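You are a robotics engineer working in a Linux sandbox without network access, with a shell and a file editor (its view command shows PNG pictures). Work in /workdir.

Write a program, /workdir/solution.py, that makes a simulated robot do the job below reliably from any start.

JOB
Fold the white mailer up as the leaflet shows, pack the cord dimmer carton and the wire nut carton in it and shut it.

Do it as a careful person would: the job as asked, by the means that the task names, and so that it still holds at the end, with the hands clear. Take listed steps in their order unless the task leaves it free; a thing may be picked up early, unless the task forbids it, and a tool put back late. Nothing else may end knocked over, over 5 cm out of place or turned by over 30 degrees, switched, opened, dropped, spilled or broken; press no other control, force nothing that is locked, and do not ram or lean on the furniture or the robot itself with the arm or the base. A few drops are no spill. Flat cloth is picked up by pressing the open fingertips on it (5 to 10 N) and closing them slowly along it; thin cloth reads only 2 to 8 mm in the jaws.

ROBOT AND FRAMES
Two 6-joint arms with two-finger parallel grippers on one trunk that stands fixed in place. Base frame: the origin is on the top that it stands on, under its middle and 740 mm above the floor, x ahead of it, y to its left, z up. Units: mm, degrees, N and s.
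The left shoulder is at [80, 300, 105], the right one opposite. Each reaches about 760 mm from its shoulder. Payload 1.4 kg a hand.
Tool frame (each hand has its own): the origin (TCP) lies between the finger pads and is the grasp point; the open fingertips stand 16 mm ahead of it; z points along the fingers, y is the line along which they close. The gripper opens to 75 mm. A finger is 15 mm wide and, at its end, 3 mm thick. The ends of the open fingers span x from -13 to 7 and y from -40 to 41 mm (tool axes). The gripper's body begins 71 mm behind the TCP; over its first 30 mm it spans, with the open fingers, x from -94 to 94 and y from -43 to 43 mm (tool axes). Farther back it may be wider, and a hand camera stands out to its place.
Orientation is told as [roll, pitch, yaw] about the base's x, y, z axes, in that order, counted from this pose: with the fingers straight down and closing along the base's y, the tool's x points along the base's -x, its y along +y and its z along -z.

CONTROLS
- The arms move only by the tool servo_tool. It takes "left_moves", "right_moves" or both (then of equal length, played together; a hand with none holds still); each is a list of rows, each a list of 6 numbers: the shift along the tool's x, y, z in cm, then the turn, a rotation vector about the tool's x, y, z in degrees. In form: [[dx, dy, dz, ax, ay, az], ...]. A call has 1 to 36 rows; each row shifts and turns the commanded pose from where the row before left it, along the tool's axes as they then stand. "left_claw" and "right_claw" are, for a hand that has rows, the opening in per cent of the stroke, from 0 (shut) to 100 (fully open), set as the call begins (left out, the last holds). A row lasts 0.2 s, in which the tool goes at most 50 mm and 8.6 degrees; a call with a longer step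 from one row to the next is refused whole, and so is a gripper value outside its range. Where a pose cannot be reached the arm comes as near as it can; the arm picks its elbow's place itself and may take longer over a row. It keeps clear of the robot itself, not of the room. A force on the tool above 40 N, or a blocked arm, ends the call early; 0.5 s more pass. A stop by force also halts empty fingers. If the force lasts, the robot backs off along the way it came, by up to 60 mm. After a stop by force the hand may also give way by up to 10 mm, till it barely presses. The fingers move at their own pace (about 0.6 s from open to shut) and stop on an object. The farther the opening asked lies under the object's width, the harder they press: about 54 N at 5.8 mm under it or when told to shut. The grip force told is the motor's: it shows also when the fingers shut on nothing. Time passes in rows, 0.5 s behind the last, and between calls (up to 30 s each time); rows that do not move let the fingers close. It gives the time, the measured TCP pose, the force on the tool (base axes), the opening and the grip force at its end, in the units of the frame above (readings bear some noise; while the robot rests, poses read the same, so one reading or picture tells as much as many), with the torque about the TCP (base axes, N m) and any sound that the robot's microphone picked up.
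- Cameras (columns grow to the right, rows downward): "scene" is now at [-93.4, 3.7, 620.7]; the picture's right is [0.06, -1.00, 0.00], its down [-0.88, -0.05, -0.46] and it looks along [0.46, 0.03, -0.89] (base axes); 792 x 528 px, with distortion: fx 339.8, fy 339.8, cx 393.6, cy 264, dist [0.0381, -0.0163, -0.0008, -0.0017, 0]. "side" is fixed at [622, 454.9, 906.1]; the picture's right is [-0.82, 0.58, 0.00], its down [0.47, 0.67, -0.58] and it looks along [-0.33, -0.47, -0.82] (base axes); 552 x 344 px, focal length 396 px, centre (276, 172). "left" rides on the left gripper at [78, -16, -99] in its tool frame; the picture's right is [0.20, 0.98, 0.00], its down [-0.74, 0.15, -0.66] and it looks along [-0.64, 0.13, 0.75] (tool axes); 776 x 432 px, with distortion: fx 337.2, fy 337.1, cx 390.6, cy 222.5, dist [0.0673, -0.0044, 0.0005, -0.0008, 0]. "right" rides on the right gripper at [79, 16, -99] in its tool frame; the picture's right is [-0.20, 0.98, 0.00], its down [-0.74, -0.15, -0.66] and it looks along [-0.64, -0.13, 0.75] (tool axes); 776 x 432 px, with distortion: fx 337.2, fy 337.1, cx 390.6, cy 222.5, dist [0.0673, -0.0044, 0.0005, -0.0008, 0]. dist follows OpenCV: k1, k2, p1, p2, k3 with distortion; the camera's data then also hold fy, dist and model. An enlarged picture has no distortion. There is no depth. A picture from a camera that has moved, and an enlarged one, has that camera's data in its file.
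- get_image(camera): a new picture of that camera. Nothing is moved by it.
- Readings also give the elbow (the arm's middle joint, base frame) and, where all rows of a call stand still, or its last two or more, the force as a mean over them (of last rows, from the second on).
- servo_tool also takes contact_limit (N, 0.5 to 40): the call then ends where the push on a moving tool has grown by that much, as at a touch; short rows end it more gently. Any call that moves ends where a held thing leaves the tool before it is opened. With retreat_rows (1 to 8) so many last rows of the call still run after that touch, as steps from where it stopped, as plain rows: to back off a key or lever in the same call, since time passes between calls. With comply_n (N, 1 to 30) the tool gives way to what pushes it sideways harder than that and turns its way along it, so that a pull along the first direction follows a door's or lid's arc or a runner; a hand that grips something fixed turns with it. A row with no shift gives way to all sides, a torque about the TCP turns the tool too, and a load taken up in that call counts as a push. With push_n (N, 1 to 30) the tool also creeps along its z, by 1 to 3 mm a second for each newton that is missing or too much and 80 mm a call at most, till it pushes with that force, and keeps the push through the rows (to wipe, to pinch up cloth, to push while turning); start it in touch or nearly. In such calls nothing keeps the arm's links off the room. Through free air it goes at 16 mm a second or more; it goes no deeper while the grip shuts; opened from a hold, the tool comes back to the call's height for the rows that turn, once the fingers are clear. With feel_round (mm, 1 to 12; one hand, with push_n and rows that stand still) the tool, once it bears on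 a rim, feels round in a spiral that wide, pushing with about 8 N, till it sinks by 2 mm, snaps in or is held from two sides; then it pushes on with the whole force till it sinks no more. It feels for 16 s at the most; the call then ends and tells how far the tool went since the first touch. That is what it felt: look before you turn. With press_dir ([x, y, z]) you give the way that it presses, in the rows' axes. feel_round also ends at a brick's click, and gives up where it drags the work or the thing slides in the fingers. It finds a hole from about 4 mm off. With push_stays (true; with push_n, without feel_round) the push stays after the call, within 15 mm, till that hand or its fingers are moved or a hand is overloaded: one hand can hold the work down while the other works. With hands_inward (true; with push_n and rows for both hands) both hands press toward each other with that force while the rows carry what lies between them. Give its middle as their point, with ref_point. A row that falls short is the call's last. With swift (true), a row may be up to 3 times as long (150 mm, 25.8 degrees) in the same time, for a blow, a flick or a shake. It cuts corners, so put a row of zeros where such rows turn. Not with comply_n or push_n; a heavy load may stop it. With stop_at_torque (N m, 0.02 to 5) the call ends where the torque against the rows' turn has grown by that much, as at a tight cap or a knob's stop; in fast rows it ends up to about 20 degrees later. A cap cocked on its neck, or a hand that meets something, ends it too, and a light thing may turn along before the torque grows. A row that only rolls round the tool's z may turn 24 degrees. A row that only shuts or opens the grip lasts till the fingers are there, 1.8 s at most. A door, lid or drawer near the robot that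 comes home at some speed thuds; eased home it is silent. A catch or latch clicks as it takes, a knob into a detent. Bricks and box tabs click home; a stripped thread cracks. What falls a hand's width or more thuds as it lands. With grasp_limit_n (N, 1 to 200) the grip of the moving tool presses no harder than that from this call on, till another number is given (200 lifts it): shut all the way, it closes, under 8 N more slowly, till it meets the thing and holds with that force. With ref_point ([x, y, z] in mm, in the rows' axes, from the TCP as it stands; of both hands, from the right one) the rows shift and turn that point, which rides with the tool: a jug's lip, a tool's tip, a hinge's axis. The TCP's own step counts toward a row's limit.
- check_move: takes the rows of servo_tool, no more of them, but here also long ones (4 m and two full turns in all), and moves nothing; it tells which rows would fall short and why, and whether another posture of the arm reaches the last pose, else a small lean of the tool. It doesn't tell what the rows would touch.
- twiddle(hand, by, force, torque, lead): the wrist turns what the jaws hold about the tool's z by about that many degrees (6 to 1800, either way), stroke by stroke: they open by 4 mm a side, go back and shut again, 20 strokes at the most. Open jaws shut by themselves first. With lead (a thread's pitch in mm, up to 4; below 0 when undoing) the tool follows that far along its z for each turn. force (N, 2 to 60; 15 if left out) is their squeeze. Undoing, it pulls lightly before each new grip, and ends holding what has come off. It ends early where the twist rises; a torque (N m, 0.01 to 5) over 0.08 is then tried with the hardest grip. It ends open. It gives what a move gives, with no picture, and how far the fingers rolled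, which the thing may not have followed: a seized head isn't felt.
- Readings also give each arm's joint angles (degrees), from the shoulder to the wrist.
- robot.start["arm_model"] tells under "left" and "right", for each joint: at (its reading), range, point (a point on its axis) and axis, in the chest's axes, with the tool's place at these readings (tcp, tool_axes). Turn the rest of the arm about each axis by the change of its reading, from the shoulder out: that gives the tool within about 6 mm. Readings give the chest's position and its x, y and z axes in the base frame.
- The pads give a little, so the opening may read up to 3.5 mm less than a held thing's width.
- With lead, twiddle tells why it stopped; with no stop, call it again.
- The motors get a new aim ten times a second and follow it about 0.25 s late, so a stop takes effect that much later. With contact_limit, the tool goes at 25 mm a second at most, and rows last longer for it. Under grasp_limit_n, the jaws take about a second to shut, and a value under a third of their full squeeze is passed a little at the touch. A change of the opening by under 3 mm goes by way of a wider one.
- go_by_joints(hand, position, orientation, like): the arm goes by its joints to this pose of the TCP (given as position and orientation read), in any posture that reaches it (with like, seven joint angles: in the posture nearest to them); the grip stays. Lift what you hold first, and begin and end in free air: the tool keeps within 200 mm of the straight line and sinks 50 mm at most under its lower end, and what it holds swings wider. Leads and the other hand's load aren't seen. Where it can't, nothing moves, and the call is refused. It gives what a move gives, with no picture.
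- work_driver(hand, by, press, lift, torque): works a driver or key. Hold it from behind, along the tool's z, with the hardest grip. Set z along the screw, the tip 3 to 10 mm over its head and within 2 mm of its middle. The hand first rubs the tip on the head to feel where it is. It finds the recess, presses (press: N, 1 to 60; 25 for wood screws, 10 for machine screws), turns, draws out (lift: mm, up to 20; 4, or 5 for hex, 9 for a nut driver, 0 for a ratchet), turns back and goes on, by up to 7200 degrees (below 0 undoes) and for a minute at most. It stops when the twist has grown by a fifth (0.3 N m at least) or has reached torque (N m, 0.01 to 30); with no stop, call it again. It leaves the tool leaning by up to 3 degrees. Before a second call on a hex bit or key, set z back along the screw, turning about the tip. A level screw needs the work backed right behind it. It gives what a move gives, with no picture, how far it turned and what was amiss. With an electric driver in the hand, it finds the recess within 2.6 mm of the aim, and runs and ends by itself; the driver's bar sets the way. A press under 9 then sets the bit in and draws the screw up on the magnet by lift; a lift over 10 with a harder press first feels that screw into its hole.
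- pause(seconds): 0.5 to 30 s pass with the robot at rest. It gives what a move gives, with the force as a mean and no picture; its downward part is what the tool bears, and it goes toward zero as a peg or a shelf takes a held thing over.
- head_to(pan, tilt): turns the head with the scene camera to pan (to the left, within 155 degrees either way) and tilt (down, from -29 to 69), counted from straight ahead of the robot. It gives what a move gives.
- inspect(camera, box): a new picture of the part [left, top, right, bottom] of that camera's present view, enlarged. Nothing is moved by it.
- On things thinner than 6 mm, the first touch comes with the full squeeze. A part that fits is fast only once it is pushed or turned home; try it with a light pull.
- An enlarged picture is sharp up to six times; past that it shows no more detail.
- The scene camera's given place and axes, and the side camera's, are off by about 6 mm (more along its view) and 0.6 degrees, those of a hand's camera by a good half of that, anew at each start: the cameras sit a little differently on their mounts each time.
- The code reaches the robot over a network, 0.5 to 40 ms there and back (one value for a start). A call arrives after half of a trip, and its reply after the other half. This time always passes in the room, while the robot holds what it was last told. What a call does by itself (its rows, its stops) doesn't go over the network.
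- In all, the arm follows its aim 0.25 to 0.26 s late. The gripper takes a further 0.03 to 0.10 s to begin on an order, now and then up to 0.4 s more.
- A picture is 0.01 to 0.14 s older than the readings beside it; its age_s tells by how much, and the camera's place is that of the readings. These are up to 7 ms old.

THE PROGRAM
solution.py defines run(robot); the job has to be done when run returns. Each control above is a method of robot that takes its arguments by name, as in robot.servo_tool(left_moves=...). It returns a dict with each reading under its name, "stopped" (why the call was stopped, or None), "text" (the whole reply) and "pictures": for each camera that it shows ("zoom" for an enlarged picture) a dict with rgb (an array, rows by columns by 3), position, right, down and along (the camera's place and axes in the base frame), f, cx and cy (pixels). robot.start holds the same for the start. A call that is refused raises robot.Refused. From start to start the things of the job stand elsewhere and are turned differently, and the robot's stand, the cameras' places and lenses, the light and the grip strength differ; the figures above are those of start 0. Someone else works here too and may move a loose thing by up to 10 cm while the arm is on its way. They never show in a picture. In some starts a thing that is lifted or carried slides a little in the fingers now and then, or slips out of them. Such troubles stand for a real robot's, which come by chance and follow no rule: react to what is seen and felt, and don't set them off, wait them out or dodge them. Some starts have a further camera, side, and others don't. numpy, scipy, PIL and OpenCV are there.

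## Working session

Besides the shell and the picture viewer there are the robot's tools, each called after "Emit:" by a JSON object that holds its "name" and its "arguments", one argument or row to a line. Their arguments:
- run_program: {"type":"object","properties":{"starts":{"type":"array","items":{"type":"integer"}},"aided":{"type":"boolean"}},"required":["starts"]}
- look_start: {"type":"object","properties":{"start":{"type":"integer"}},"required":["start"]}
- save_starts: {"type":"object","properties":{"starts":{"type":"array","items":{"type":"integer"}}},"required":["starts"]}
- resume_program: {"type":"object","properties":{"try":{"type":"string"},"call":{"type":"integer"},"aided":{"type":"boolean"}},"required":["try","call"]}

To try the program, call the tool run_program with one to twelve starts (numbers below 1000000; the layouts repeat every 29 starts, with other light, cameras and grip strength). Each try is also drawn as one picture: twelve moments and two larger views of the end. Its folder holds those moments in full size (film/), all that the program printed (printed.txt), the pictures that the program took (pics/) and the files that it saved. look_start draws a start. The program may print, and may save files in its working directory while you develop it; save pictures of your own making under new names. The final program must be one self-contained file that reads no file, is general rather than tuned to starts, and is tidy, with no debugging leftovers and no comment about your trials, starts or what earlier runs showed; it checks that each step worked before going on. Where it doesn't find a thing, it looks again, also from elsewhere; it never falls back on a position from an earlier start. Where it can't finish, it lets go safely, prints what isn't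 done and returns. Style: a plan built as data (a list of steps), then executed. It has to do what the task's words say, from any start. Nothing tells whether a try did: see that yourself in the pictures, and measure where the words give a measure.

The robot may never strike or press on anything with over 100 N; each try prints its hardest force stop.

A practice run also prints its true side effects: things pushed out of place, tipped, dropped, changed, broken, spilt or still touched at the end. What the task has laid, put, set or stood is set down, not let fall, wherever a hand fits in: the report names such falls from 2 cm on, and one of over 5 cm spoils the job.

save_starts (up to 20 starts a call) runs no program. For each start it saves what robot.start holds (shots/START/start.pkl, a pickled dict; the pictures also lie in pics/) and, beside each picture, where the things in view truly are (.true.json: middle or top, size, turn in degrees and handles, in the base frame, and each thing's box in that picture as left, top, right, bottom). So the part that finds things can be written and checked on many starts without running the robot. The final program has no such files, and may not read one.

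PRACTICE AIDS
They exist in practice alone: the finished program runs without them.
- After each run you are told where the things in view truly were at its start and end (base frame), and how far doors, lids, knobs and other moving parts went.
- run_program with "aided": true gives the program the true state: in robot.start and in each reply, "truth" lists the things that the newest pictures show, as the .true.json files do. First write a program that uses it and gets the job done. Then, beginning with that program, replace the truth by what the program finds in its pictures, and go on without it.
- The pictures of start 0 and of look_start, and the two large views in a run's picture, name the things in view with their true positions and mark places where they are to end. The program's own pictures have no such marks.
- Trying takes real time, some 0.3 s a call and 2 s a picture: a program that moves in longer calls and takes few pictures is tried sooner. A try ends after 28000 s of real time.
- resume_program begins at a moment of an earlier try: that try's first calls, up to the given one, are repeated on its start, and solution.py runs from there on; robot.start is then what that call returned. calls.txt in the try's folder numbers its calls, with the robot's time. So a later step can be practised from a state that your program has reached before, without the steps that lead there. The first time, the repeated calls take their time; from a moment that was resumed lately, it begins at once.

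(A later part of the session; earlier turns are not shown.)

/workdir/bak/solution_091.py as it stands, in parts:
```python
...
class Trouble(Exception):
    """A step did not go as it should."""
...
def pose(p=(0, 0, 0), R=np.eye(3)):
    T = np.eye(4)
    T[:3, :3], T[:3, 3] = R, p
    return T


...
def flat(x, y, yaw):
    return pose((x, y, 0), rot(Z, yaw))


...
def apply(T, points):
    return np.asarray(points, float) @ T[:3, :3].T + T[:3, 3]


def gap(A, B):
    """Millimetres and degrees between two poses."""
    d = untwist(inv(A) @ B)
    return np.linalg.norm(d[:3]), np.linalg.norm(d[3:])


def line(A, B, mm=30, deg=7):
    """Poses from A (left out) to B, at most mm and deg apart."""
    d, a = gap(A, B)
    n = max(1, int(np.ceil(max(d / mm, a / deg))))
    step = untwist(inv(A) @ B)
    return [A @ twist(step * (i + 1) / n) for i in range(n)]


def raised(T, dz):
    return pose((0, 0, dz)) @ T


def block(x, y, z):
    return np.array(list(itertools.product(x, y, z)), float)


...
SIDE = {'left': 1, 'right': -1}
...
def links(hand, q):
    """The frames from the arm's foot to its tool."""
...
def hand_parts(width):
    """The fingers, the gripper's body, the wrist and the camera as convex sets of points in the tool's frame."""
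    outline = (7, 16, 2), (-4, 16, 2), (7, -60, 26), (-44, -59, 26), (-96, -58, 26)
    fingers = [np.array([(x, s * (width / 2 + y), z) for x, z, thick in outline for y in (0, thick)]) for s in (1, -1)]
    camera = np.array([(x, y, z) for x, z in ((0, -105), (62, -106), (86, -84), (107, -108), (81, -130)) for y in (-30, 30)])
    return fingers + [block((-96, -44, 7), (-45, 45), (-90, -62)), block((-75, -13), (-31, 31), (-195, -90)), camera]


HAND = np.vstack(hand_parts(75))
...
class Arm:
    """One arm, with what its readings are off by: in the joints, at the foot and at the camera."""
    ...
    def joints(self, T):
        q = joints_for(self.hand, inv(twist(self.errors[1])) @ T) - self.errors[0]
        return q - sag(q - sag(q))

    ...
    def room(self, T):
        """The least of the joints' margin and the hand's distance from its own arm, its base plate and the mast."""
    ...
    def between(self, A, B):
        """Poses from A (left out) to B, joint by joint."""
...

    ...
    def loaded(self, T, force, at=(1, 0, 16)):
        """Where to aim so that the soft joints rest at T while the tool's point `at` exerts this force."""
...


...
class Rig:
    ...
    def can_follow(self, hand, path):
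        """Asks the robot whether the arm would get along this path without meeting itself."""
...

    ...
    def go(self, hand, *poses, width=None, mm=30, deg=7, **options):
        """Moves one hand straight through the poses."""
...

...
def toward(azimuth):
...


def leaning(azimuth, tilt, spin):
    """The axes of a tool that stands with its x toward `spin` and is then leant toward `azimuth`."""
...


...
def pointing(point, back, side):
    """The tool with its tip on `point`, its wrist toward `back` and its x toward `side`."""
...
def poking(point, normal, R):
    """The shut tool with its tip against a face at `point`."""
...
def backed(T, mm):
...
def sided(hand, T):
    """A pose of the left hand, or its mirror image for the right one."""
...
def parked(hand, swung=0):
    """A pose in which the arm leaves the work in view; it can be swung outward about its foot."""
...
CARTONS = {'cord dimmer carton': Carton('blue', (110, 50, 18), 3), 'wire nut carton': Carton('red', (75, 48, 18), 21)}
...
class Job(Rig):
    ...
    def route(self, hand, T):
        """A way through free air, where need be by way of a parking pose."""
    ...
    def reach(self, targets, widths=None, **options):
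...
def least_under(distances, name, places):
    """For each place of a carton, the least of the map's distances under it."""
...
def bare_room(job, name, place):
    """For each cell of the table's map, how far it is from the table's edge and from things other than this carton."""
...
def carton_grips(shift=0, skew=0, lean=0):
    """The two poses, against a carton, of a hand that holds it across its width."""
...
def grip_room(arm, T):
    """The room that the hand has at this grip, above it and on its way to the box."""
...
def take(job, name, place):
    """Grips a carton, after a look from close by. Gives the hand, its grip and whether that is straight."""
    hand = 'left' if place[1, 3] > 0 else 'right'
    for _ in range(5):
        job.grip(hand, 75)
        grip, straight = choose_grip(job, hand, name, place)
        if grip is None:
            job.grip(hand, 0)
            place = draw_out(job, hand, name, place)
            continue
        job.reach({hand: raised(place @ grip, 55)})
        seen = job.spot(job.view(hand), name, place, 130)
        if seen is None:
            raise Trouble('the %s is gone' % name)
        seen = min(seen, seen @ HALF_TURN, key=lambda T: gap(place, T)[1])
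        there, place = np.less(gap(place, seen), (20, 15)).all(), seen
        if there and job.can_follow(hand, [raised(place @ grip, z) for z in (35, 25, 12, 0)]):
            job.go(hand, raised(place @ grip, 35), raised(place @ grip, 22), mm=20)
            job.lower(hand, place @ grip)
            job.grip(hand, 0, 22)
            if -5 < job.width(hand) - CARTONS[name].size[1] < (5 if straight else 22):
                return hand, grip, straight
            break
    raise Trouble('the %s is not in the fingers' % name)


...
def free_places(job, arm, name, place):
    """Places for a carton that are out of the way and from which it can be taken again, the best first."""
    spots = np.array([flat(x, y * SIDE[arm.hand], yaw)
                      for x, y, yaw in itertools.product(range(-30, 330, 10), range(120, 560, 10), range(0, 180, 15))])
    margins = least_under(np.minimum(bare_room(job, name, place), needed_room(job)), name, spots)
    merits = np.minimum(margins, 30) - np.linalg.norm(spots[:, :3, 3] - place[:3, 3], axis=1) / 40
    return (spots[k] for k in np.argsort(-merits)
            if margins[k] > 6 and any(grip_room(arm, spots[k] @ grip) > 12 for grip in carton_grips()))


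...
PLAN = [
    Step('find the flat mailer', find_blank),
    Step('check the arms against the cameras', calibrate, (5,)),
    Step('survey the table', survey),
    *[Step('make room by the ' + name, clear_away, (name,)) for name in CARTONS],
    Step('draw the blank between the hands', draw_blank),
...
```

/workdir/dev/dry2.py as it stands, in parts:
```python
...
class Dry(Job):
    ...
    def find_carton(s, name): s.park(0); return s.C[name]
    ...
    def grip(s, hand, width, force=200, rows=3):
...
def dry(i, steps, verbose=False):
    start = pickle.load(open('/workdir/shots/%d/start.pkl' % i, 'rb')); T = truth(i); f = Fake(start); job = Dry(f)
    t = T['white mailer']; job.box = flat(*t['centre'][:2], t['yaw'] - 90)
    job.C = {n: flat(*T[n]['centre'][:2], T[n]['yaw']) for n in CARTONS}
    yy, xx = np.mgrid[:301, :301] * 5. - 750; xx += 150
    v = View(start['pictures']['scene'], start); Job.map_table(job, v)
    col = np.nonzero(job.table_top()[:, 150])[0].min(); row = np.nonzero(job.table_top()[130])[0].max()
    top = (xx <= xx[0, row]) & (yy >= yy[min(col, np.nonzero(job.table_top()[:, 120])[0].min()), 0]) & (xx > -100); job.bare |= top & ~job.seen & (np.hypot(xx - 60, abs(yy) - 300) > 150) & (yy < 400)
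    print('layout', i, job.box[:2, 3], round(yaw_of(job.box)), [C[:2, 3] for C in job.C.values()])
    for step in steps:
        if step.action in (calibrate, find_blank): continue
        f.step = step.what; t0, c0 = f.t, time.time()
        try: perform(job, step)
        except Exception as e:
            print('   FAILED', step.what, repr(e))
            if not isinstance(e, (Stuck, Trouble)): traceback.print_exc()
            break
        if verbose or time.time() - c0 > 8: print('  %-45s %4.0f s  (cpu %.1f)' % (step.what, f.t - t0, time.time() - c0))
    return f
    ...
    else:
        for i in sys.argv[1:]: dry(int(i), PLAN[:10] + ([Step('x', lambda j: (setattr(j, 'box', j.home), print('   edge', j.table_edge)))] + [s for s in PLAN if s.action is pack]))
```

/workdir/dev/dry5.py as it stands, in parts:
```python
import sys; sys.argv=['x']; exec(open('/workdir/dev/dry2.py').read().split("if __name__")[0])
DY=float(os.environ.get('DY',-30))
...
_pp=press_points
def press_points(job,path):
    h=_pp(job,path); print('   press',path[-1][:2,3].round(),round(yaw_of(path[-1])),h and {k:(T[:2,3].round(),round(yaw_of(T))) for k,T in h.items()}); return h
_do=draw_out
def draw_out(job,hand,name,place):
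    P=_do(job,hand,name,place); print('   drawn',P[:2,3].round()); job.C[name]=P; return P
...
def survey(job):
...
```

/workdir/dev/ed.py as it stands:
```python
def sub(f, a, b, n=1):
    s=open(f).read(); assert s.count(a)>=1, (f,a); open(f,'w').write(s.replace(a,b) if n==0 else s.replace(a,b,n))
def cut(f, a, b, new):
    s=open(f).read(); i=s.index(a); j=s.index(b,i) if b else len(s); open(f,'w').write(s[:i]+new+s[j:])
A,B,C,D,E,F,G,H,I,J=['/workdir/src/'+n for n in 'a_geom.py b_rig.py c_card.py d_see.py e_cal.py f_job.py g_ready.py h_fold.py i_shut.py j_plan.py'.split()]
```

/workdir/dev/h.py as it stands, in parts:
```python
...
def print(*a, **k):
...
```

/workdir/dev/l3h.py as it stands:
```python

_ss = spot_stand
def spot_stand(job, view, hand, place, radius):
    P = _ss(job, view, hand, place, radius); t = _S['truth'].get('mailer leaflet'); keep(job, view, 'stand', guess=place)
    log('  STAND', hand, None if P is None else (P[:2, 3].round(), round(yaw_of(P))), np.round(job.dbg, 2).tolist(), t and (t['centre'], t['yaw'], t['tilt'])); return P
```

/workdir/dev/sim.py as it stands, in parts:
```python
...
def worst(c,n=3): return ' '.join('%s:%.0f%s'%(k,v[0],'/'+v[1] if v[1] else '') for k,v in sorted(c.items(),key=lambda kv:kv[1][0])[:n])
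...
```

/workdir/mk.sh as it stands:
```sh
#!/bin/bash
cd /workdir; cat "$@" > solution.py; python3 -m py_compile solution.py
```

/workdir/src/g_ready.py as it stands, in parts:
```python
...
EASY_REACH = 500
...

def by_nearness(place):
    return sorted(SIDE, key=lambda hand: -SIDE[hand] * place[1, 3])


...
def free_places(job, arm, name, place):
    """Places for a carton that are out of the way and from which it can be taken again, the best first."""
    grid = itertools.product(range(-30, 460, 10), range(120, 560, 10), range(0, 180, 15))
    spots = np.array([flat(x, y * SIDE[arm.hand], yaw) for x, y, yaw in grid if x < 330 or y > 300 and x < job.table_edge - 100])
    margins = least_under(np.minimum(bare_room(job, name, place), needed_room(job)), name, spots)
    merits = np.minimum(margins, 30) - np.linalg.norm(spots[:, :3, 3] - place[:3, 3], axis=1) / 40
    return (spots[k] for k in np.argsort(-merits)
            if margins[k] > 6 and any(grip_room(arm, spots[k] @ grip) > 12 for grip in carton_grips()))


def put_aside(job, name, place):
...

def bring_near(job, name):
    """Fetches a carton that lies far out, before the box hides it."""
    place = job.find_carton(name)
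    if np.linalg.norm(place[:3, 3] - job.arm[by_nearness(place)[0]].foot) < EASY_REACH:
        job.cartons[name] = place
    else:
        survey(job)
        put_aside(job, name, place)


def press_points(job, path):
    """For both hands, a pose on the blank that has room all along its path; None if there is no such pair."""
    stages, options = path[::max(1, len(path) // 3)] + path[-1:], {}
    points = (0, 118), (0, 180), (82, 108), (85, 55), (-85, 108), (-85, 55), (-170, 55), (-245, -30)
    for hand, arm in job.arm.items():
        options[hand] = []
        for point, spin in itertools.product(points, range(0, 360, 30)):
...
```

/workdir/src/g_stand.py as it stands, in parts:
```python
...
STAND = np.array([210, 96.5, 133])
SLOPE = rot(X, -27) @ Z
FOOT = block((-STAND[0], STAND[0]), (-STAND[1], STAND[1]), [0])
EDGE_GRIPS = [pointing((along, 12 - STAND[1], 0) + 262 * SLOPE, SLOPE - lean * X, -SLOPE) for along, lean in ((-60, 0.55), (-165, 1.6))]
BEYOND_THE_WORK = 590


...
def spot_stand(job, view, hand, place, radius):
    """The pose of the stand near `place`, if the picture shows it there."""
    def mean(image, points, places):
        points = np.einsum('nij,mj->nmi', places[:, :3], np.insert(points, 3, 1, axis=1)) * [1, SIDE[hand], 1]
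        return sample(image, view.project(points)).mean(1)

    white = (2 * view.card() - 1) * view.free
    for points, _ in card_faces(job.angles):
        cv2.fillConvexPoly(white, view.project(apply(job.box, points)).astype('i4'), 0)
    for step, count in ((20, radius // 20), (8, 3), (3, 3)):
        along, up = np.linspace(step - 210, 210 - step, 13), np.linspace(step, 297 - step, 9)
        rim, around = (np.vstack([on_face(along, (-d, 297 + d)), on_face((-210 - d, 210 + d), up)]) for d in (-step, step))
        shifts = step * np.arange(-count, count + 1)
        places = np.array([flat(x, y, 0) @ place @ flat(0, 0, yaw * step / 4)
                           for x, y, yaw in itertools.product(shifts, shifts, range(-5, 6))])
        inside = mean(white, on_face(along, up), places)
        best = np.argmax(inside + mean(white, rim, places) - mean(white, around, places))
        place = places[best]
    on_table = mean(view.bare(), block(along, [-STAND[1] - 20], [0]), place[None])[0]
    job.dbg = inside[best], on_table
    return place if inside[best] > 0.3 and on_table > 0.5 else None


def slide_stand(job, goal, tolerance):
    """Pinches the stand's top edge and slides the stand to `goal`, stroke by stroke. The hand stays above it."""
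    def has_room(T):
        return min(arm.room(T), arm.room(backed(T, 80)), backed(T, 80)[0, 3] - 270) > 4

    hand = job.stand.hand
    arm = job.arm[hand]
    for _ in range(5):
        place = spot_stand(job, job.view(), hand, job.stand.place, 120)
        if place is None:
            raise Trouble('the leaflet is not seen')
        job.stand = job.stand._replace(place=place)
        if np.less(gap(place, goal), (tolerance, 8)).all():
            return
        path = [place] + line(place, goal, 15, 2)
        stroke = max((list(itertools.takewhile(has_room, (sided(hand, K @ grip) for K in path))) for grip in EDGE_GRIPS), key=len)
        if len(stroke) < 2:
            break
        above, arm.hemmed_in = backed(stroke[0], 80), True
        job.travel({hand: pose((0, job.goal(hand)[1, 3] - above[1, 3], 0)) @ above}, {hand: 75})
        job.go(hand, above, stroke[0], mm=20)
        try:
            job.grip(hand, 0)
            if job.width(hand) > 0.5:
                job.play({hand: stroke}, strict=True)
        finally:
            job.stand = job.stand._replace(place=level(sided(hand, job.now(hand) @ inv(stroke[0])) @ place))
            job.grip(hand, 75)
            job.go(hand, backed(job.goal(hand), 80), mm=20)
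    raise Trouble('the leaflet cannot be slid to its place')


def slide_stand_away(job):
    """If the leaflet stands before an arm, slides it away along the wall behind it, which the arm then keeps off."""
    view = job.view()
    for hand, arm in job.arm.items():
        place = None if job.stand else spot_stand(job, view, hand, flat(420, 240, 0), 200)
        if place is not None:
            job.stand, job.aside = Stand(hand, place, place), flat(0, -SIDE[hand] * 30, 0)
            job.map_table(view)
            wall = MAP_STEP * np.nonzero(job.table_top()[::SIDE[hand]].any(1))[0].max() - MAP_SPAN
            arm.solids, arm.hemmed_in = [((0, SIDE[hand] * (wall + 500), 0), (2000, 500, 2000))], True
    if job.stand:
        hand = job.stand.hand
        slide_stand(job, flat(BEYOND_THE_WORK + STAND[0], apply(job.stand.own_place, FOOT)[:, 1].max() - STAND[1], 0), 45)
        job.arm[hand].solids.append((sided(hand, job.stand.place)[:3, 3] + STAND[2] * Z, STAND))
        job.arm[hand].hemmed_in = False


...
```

```bash
cd /workdir && python3 - <<'E'
exec(open('dev/ed.py').read())
S='/workdir/src/g_stand.py'
cut(G,'def draw_out','def by_nearness','''def overreach(arm, place):
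    return max(np.linalg.norm(place[:3, 3] - arm.foot) - EASY_REACH, 0)


def draw_out(job, hand, name, place):
    """Draws a carton that lies too near or too far for any grip into the open, under a fingertip. Gives its new place."""
    arm, (length, width, height), shut = job.arm[hand], CARTONS[name].size, np.vstack(hand_parts(0))
    ways = list(itertools.product((60, 100), range(0, 360, 20)))
    goals = [pose(mm * toward(azimuth)) @ place for mm, azimuth in ways]
    merits = [min(margin, 12) * 4 + min(25, max(grip_room(arm, goal @ grip) for grip in carton_grips()))
              - overreach(arm, goal) / 2
              for goal, margin in zip(goals, least_under(bare_room(job, name, place), name, goals))]
    job.grip(hand, 0)
    for k in np.argsort(merits)[::-1][:4]:
        mm, azimuth = ways[k]
        if overreach(arm, place):
            points, tilts = [apply(place, height * Z) - 6 * toward(azimuth)], (35, 50)
        else:
            corners = block((15 - length / 2, length / 2 - 15), (15 - width / 2, width / 2 - 15), [height])
            points, tilts = apply(place, corners), (20, 35)
        touches = [poking(point, Z, leaning(azimuth, tilt, spin))
                   for point in points for tilt in tilts for spin in range(0, 360, 30)]
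        touches = [T for T in touches if apply(T, shut)[:, 2].min() > height - 1]
        for T in sorted(touches, key=lambda T: -min(arm.room(T), 20))[:10]:
            path = line(T, pose(mm * toward(azimuth)) @ T, 15)
            if job.can_follow(hand, job.route(hand, raised(T, 40)) + [raised(P, -4) for P in [T] + path]):
                press = -(7 if overreach(arm, place) else 10) * Z
                job.reach({hand: raised(T, 40)})
                job.go(hand, raised(T, 8), T, mm=16)
                job.go(hand, arm.loaded(T, press), *[arm.loaded(P, press - 0.3 * press[2] * toward(azimuth)) for P in path], mm=16)
                job.go(hand, path[-1], raised(path[-1], 40))
                return goals[k]
    raise Trouble('the arm cannot get at the %s' % name)


''')
sub(G,'''                press = -(7 if overreach(arm, place) else 10) * Z
''','')
sub(G,'''points, tilts = [apply(place, height * Z) - 6 * toward(azimuth)], (35, 50)''','''points, tilts, press = [apply(place, height * Z) - 6 * toward(azimuth)], (35, 50), 7''')
sub(G,'''points, tilts = apply(place, corners), (20, 35)''','''points, tilts, press = apply(place, corners), (20, 35), 10''')
sub(G,'''                job.go(hand, arm.loaded(T, press), *[arm.loaded(P, press - 0.3 * press[2] * toward(azimuth)) for P in path], mm=16)
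''','''                drawn = [arm.loaded(P, press * (0.3 * toward(azimuth) - Z)) for P in path]
                job.go(hand, arm.loaded(T, -press * Z), *drawn, mm=17)
''')
sub(G,'''            job.grip(hand, 0)
            place = draw_out''','''            place = draw_out''')
cut(G,'def bring_near','def press_points','''def bring_near(job, name):
    """Fetches a carton that lies far out, before the box hides it."""
    place = job.find_carton(name)
    hand = by_nearness(place)[0]
    if not overreach(job.arm[hand], place):
        job.cartons[name] = place
        return
    survey(job)
    for _ in range(3):
        if overreach(job.arm[hand], place) > 30:
            draw_out(job, hand, name, place)
            place = job.find_carton(name)
    put_aside(job, name, place)


''')
sub(G,'''    spots = np.array([flat(x, y * SIDE[arm.hand], yaw) for x, y, yaw in grid if x < 330 or y > 300 and x < job.table_edge - 100])
''','''    spots = np.array([flat(x, y * SIDE[arm.hand], yaw)
                      for x, y, yaw in grid if x < 330 or y > 300 and x < job.table_edge - 100])
''')
cut(S,'EDGE_GRIPS =','BEYOND_THE','''EDGE_GRIPS = [pointing((along, 12 - STAND[1], 0) + 262 * SLOPE, SLOPE - lean * X, -SLOPE)
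              for along, lean in ((-60, 0.55), (-110, 0.8), (-165, 1.3))]
''')
sub(S,'''        return min(arm.room(T), arm.room(backed(T, 80)), backed(T, 80)[0, 3] - 270) > 4
''','''        return min(arm.room(T), arm.room(backed(T, 80))) > 4 and arm.joints(backed(T, 80))[0] < 9
''')
sub(S,'''    for _ in range(5):
        place = spot''','''    for _ in range(7):
        place = spot''')
sub(S,'''        stroke = max((list(itertools.takewhile(has_room, (sided(hand, K @ grip) for K in path))) for grip in EDGE_GRIPS), key=len)
''','''        strokes = [list(itertools.takewhile(has_room, (sided(hand, K @ grip) for K in path))) for grip in EDGE_GRIPS]
        stroke = max(strokes, key=len)
''')
sub(S,'''    job.dbg = inside[best], on_table
''','')
sub('/workdir/dev/l3h.py',"np.round(job.dbg, 2).tolist(), ","")
sub('/workdir/dev/dry2.py',"if step.action in (calibrate, find_blank): continue","if step.action in (calibrate, find_blank, slide_stand_away): continue")
sub('/workdir/dev/dry2.py',"dry(int(i), PLAN[:10] +","dry(int(i), PLAN[:13] +")
E
awk 'length>128{print FILENAME": "FNR": "length}' src/*.py; awk 'length>128' bak/solution_091.py | wc -l; nproc
cat > dev/l3q.py <<'E'
exec(open('/workdir/dev/L.py').read())
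# every stand place on the way must have a stroke both ways, and the approach must keep off the wall
arm=Arm('left'); arm.solids=[((0,938,0),(2000,500,2000))]
own,away=flat(431,191,13),flat(800,235,0)
def has_room(T): return min(arm.room(T), arm.room(backed(T, 80))) > 4 and arm.joints(backed(T, 80))[0] < 9
rng=np.random.default_rng(0); worst=[]
for trial in range(60):
    n=[]
    cur=pose((398,298,137),np.diag([-1.,1,-1]))
    place=flat(*rng.normal(0,[8,8,2]))@np.eye(4) if 0 else own@flat(*rng.normal(0,[8,8,2]))
    for goal,tol in ((away,45),(own,20)):
        for k in range(8):
            if np.less(gap(place,goal),(tol,8)).all(): break
            path=[place]+line(place,goal,15,2)
            st=max([list(itertools.takewhile(has_room,(K@g for K in path))) for g in EDGE_GRIPS],key=len)
            if len(st)<2: k='STUCK %s'%place[:2,3].round(); break
            above=backed(st[0],80); via=pose((0,cur[1,3]-above[1,3],0))@above
            P=arm.between(cur,via)+line(via,above,20)+line(above,st[0],20)+st
            worst.append((round(max(links('left',arm.joints(T))[2][1,3] for T in P)),round(max(apply(links('left',arm.joints(T))[3],[(-75,0,74)])[0,1] for T in P)),round(max(apply(T,HAND)[:,1].max() for T in P)),round(min(arm.margin(T) for T in P))))
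            cur=backed(st[-1],80); place=path[len(st)-1]@flat(*rng.normal(0,[9,8,1.5]))
        n.append(k); cur=parked('left')
    print(n,end=' ')
print(np.max(worst,0),np.min(worst,0))
E
python3 dev/l3q.py; python3 dev/dry5.py 2>&1 | tail -70
```

```text
src/b_rig.py: 34: 130
src/h_fold.py: 105: 129
2
2
[3, 2] [2, 2] [3, 2] [3, 3] [3, 2] [2, 2] [3, 3] [3, 2] [2, 4] [2, 3] [2, 3] [3, 'STUCK [801. 253.]'] [2, 'STUCK [828. 234.]'] [2, 2] [3, 'STUCK [797. 255.]'] [3, 'STUCK [793. 254.]'] [2, 2] [2, 'STUCK [798. 231.]'] [2, 2] [3, 2] [3, 2] [3, 3] [2, 3] [2, 3] [3, 'STUCK [787. 252.]'] [3, 2] [2, 'STUCK [792. 251.]'] [3, 3] [2, 2] [2, 'STUCK [801. 246.]'] [3, 3] [3, 'STUCK [804. 241.]'] [2, 'STUCK [817. 250.]'] [2, 'STUCK [795. 250.]'] [3, 2] [2, 'STUCK [803. 238.]'] [2, 2] [3, 'STUCK [794. 246.]'] [3, 'STUCK [795. 235.]'] [2, 3] [3, 2] [3, 2] [2, 2] [2, 3] [3, 3] [2, 3] [2, 3] [2, 2] [2, 2] [3, 3] [3, 3] [3, 'STUCK [802. 245.]'] [3, 3] [3, 3] [3, 2] [2, 2] [2, 'STUCK [784. 243.]'] [2, 3] [2, 3] [3, 4] [329 393 419  28] [303 294 343   1]
layout 3 [ 398. -248.] -94 [array([ 732., -126.]), array([155., -43.])]
  setup                                            0 s  (cpu 0.0)
  survey the table                                 4 s  (cpu 0.1)
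  make room by the cord dimmer carton              0 s  (cpu 0.0)
   put wire [190. 289.] 120
  make room by the wire nut carton                12 s  (cpu 13.7)
   press [280.  -0.] 30 None
   press [ 339. -124.] -32 None
   press [ 359. -165.] -53 {'left': (array([-244.,  -31.]), 120), 'right': (array([  83., -108.]), -180)}
   press [280.   0.] 30 {'left': (array([-170.,   54.]), 60), 'right': (array([   0., -117.]), -120)}
  draw the blank between the hands                35 s  (cpu 2.5)
   drawn [ 638. -160.]
   drawn [ 538. -160.]
   put cord [ 441. -310.] 180
  bring the cord dimmer carton within reach       42 s  (cpu 4.3)
  bring the wire nut carton within reach           2 s  (cpu 0.0)
  break the crease of the front wall              16 s  (cpu 0.1)
   margin 33.8 room -10 right 3 16 [ 40. -21. 135.  54.  90.  11.] raise_walls 93
   margin 2.3 room 2 left 7 19 [ 33.  31.  67.  86.  54. -55.] raise_walls 96
   margin 1.4 room 1 left 13 14 [ 32.  35.  59.  87.  57. -57.] raise_walls 101
  raise the front wall and the back wall          58 s  (cpu 0.3)
   margin 1.9 room 2 left 8 9 [ 23.  40.  62.  86.  53. -64.] slide_box 116
   margin 1.9 room 2 left 0 3 [ 23.  40.  62.  86.  53. -64.] slide_box 119
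   margin 2.4 room 2 left 23 24 [  42.  -17.  130.   46.   80. -116.] slide_box 116
   margin 2.4 room 2 left 0 3 [  42.  -17.  130.   46.   80. -116.] slide_box 119
  turn the box round                              26 s  (cpu 0.3)
  stand the front wall upright                    26 s  (cpu 0.3)
  fold the left back ear in                       28 s  (cpu 0.3)
  fold the left front ear in                      28 s  (cpu 0.3)
  fold the right back ear in                      28 s  (cpu 0.2)
  fold the right front ear in                     27 s  (cpu 0.2)
  roll the left side wall in                      48 s  (cpu 0.4)
  roll the right side wall in                     47 s  (cpu 0.3)
   put cord [ 273. -266.] 90
   put cord [283. -29.] -90
  pack the cord dimmer carton                     33 s  (cpu 0.7)
  pack the wire nut carton                        16 s  (cpu 0.1)
  crease the wings of the lid                     32 s  (cpu 0.2)
  fold the left wing square                       14 s  (cpu 0.2)
  fold the right wing square                      15 s  (cpu 0.3)
  fold the flap                                   18 s  (cpu 0.3)
  x                                                0 s  (cpu 0.0)
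  shut the lid                                    35 s  (cpu 0.3)
  press the lid home                               0 s  (cpu 0.0)
  push the box off the place of the leaflet       10 s  (cpu 0.1)
raise the front wall and the back wall     elbow 384 motor 243 hand 406
turn the box round                         elbow 374 motor 243 hand 406
roll the left side wall in                 elbow 357 motor 367 hand 406
crease the wings of the lid                elbow 373 motor 243 hand 406
```

```bash
cd /workdir && python3 - <<'E'
exec(open('dev/ed.py').read())
S='/workdir/src/g_stand.py'
sub(S,'''        hand = job.stand.hand
        slide_stand(job, flat(BEYOND_THE_WORK + STAND[0], apply(job.stand.own_place, FOOT)[:, 1].max() - STAND[1], 0), 45)
''','''        hand, back = job.stand.hand, apply(job.stand.own_place, FOOT)[:, 1].max() - 20
        slide_stand(job, flat(BEYOND_THE_WORK + STAND[0] - 10, back - STAND[1], 0), 35)
''')
sub(S,"flat(BEYOND_THE_WORK + STAND[0] - 10,","flat(BEYOND_THE_WORK + STAND[0],")
sub(S,"BEYOND_THE_WORK = 590","BEYOND_THE_WORK = 580")
E
sed -i 's/flat(800,235,0)/flat(790,215,0)/; s/(away,45)/(away,35)/' dev/l3q.py; python3 dev/l3q.py
(python3 dev/dry2.py 0 1 2 4 5 6 7 8 9 10 11 12 13 14 > /tmp/dA.txt 2>&1 &  python3 dev/dry2.py 15 16 17 18 19 20 21 22 23 24 25 26 27 28 > /tmp/dB.txt 2>&1; wait); grep -h -v "margin" /tmp/dA.txt /tmp/dB.txt | cut -c1-150 | grep -v "   put\|edge"
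```

```text
[3, 3] [3, 3] [3, 3] [2, 3] [3, 2] [3, 3] [3, 4] [2, 4] [2, 3] [3, 3] [3, 3] [2, 3] [2, 4] [2, 3] [2, 2] [3, 3] [3, 3] [3, 3] [3, 3] [3, 3] [2, 3] [2, 3] [3, 3] [2, 3] [3, 3] [3, 4] [3, 3] [2, 3] [3, 3] [3, 3] [2, 3] [3, 3] [2, 2] [3, 3] [2, 3] [2, 3] [3, 2] [2, 3] [3, 3] [3, 3] [3, 3] [3, 3] [3, 3] [2, 3] [3, 3] [3, 3] [3, 4] [2, 3] [3, 2] [2, 3] [3, 3] [3, 2] [3, 4] [3, 5] [2, 3] [2, 2] [3, 3] [2, 2] [2, 3] [3, 3] [329 396 421  29] [302 284 338   2]
layout 0 [172.   8.] 11 [array([195., 359.]), array([ 300., -334.])]
layout 1 [296.   7.] 5 [array([250., 429.]), array([ 250., -322.])]
layout 2 [205. 102.] 30 [array([257., 592.]), array([ 238., -100.])]
  make room by the wire nut carton                13 s  (cpu 9.2)
layout 4 [190. 166.] 11 [array([276., 486.]), array([ 237., -121.])]
  make room by the wire nut carton                12 s  (cpu 9.8)
layout 5 [183.  28.] -22 [array([253., 387.]), array([ 284., -208.])]
  make room by the wire nut carton                12 s  (cpu 8.3)
layout 6 [203. 211.] -25 [array([197., 614.]), array([231., -83.])]
  make room by the wire nut carton                12 s  (cpu 8.8)
layout 7 [182.  76.] 20 [array([128., 428.]), array([ 297., -189.])]
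layout 8 [220. 127.] 28 [array([178., 535.]), array([ 188., -189.])]
  make room by the wire nut carton                15 s  (cpu 9.5)
layout 9 [219. 157.] -14 [array([123., 517.]), array([ 137., -177.])]
  make room by the wire nut carton                11 s  (cpu 12.2)
layout 10 [248. 226.] 17 [array([ 95., 529.]), array([146., -73.])]
  make room by the wire nut carton                11 s  (cpu 10.8)
layout 11 [235. 112.] 16 [array([197., 456.]), array([ 151., -174.])]
  make room by the wire nut carton                12 s  (cpu 11.1)
layout 12 [211. 200.] -20 [array([249., 598.]), array([  15., -128.])]
  make room by the wire nut carton                15 s  (cpu 13.8)
layout 13 [189.  37.] 7 [array([259., 339.]), array([ 172., -449.])]
layout 14 [244. 172.] 16 [array([138., 615.]), array([  94., -107.])]
  make room by the wire nut carton                11 s  (cpu 11.4)
layout 15 [185. 115.] 7 [array([249., 452.]), array([ 162., -177.])]
  make room by the wire nut carton                10 s  (cpu 13.4)
layout 16 [266. 175.] 15 [array([130., 449.]), array([ 192., -209.])]
  make room by the wire nut carton                11 s  (cpu 11.7)
layout 17 [250.  75.] -20 [array([162., 519.]), array([  70., -132.])]
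  make room by the wire nut carton                12 s  (cpu 15.9)
layout 18 [217. 197.] 13 [array([206., 557.]), array([ 123., -123.])]
layout 19 [148.  27.] 18 [array([155., 464.]), array([ 250., -235.])]
  make room by the wire nut carton                10 s  (cpu 10.6)
layout 20 [236. 218.] 27 [array([ 53., 573.]), array([241., -60.])]
  make room by the wire nut carton                11 s  (cpu 8.1)
layout 21 [253. 135.] -30 [array([122., 525.]), array([ 161., -159.])]
  make room by the wire nut carton                10 s  (cpu 12.4)
layout 22 [200. -68.] 21 [array([230., 364.]), array([ 180., -417.])]
layout 23 [194.  94.] 35 [array([275., 500.]), array([ 189., -220.])]
  make room by the wire nut carton                10 s  (cpu 8.4)
layout 24 [316.  48.] -23 [array([223., 492.]), array([ 204., -222.])]
  make room by the wire nut carton                11 s  (cpu 12.5)
layout 25 [176. 101.] -22 [array([262., 555.]), array([ 188., -155.])]
  make room by the wire nut carton                12 s  (cpu 9.9)
layout 26 [217. 127.] 15 [array([159., 532.]), array([ 200., -116.])]
layout 27 [267. 138.] -8 [array([170., 648.]), array([123., -71.])]
layout 28 [248. 207.] -32 [array([266., 563.]), array([136., -90.])]
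```

```bash
cd /workdir && rm -rf bak/src_096 && cp -r src bak/src_096 && ./mk.sh src/*.py dev/h.py dev/l3h.py && python3 -c "import ast;ast.parse(open('solution.py').read())" && grep -n "dbg" solution.py | head; cat dev/h.py | head -80
```

```text
# ======== development harness ========
import pickle, glob, os, time, traceback
np.set_printoptions(precision=1, suppress=True, linewidth=200)
USE_TRUTH = False
STOP_AFTER = FORCE = None
os.makedirs('views', exist_ok=True)
_f = open('log.txt', 'w', buffering=1); _S = dict(n=0, step='', truth={}, K=np.eye(4), job=None)
def log(*a): print(*a, file=_f)
def short(n): return ''.join(w[:2] for w in n.split())
def tname(n): return n[13:].replace(' wall top', ' top').replace('lid wing', 'wing').replace(' wall', '').replace('tuck ', '')
def tangles(): return {tname(n): t['now'] for n, t in _S['truth'].items() if 'now' in t and n.startswith('white mailer')}
def tbox():
    t = _S['truth'].get('white mailer'); return t and flat(t['centre'][0], t['centre'][1], t['yaw'] - 90)
def tstr():
    t = _S['truth'].get('white mailer')
    if not t: return ''
    return 'M(%d %d %d %d t%d) ' % (*t['centre'], t['yaw'] - 90, t['tilt']) + ' '.join('%s=%.0f' % (short(n), a) for n, a in tangles().items() if abs(a) > 2.5 and abs(a - _S.get('shown', {}).get(n, 0)) > 2)
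class Spy:
    def __init__(s, robot): s.r, s.start, s.Refused = robot, robot.start, robot.Refused; s.note(robot.start)
    def note(s, r):
        for t in r.get('truth') or []:
            o = _S['truth'].get(t['name'])
            if o and 'size' in t and 'centre' in t and 'inside' not in t['name'] and np.linalg.norm(np.subtract(o['centre'], t['centre'])) > 12 and t['name'] != 'white mailer': log('   MOVED', t['name'], o['centre'], t['centre'], t.get('yaw'), t.get('tilt'))
            _S['truth'][t['name']] = t
    def __getattr__(s, n):
        def f(**k):
            r = getattr(s.r, n)(**k); s.note(r); _S['last'] = r
            if n in ('servo_tool', 'go_by_joints', 'pause'):
                fr = [x for x in traceback.extract_stack()[:-1] if x.name not in ('go', 'travel', 'go_both', 'grip', 'play', 'reach', 'steer', 'wait', 'both', 'pinch', 'release', '__enter__', '__exit__', 'f', 'anchor', 'park')][-1]
                _S['pend'] = (fr.name, fr.line[:38], [h for h in SIDE if h + '_moves' in k or k.get('hand') == h], n)
                t = ' | '.join(l for l in r['text'].split('\n') if l and not l.startswith(('t:', 'left_', 'right_', 'chest', 'head', 'truth')) and 'joints allow' not in l and not l.startswith('stops so far'))[:300]
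                if t: log('   TEXT', t)
            return r
        return f
def after(self):
    if 'pend' not in _S: return
    name, src, hands, n = _S.pop('pend'); o = '%6.1f %-38s' % (self.reply['t'], src if n != 'go_by_joints' else 'ANCHOR')
    for h in hands:
        B = inv(self.box); T, C = B @ self.now(h), B @ self.goal(h)
        o += ' %s %s lag%s F%.0f w%.1f' % (h[0], apply(T, TIP).round().astype(int), (apply(T, TIP) - apply(C, TIP)).round().astype(int), np.linalg.norm(self.reply[h + '_ft_force']), self.width(h))
        if h == 'left' and self.reply['left_elbow'][1] > 365: o += ' ELBOW%d' % self.reply['left_elbow'][1]
    log(o, tstr()); _S['shown'] = {**_S.get('shown', {}), **{n: a for n, a in tangles().items() if abs(a - _S.get('shown', {}).get(n, 0)) > 2}}
def wrap(cls, name):
    old = getattr(cls, name)
    def f(self, *a, **k):
        try: return old(self, *a, **k)
        finally: after(self)
    setattr(cls, name, f)
for _n in ('play', 'wait', 'anchor'): wrap(Rig, _n)
def keep(job, view, tag, **more):
    _S['n'] += 1
    pickle.dump(dict(picture=view.lens, reply={k: v for k, v in job.reply.items() if k not in ('pictures', 'truth')}, camera=view.sight[0], pose=view.pose, truth=dict(_S['truth']), K=_S['K'], box=job.box, angles=dict(job.angles), step=_S['step'], **more), open('views/%03d_%s.pkl' % (_S['n'], tag), 'wb'))
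def verdict(job, tag):
    T = tbox(); o = '  %s box(%.1f %.1f %.1f)' % (tag, *job.box[:2, 3], yaw_of(job.box))
    if T is not None:
        d = untwist(inv(_S['K'] @ T) @ job.box); A = tangles()
        o += ' err(%.1f %.1f %.1f) ' % tuple(d[[0, 1, 5]]) + ' '.join('%s=%.0f/%.0f' % (short(n), job.angles[n], a) for n, a in A.items() if abs(job.angles[n] - a) > 2.5)
    else: o += ' '.join(' %s=%.0f' % (short(n), a) for n, a in job.angles.items() if abs(a) > 2)
    log(o)
_look, _cv, _confirm, _spot = Job.look, Job.close_view, Job.confirm, Job.spot
def cv(self, *a, **k):
    v = _cv(self, *a, **k); keep(self, v, _S.get('why', 'x'), expected=_S.get('expected')); return v
def look(self, expected=(), *a, **k):
    _S['why'], _S['expected'] = 'look', dict(expected); c = time.process_time()
    if USE_TRUTH and (self.angles or expected):
        self.view(); old = self.box, Counter(self.angles); dict.update(self.angles, expected); self.close_view(); self.angles = Counter({n: a for n, a in tangles().items() if abs(a) > 1}); self.box = _S['K'] @ tbox(); r = None
    else:
        r = _look(self, expected, *a, **k)
    if not any(self.angles.values()) and tbox() is not None: _S['K'] = self.box @ inv(tbox())
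    verdict(self, 'LOOK cpu%.1f' % (time.process_time() - c)); return r
def confirm(self, *a, **k):
    _S['why'], _S['expected'] = 'confirm', None
    if USE_TRUTH:
        self.close_view()
        if np.greater(gap(_S['K'] @ tbox(), self.box), (9, 4)).any(): raise Trouble('the mailer was moved')
    else: return _confirm(self, *a, **k)
def spot(self, view, name, guess, radius):
    P = _spot(self, view, name, guess, radius); t = _S['truth'].get(name); keep(self, view, 'spot', name=name, guess=guess)
```

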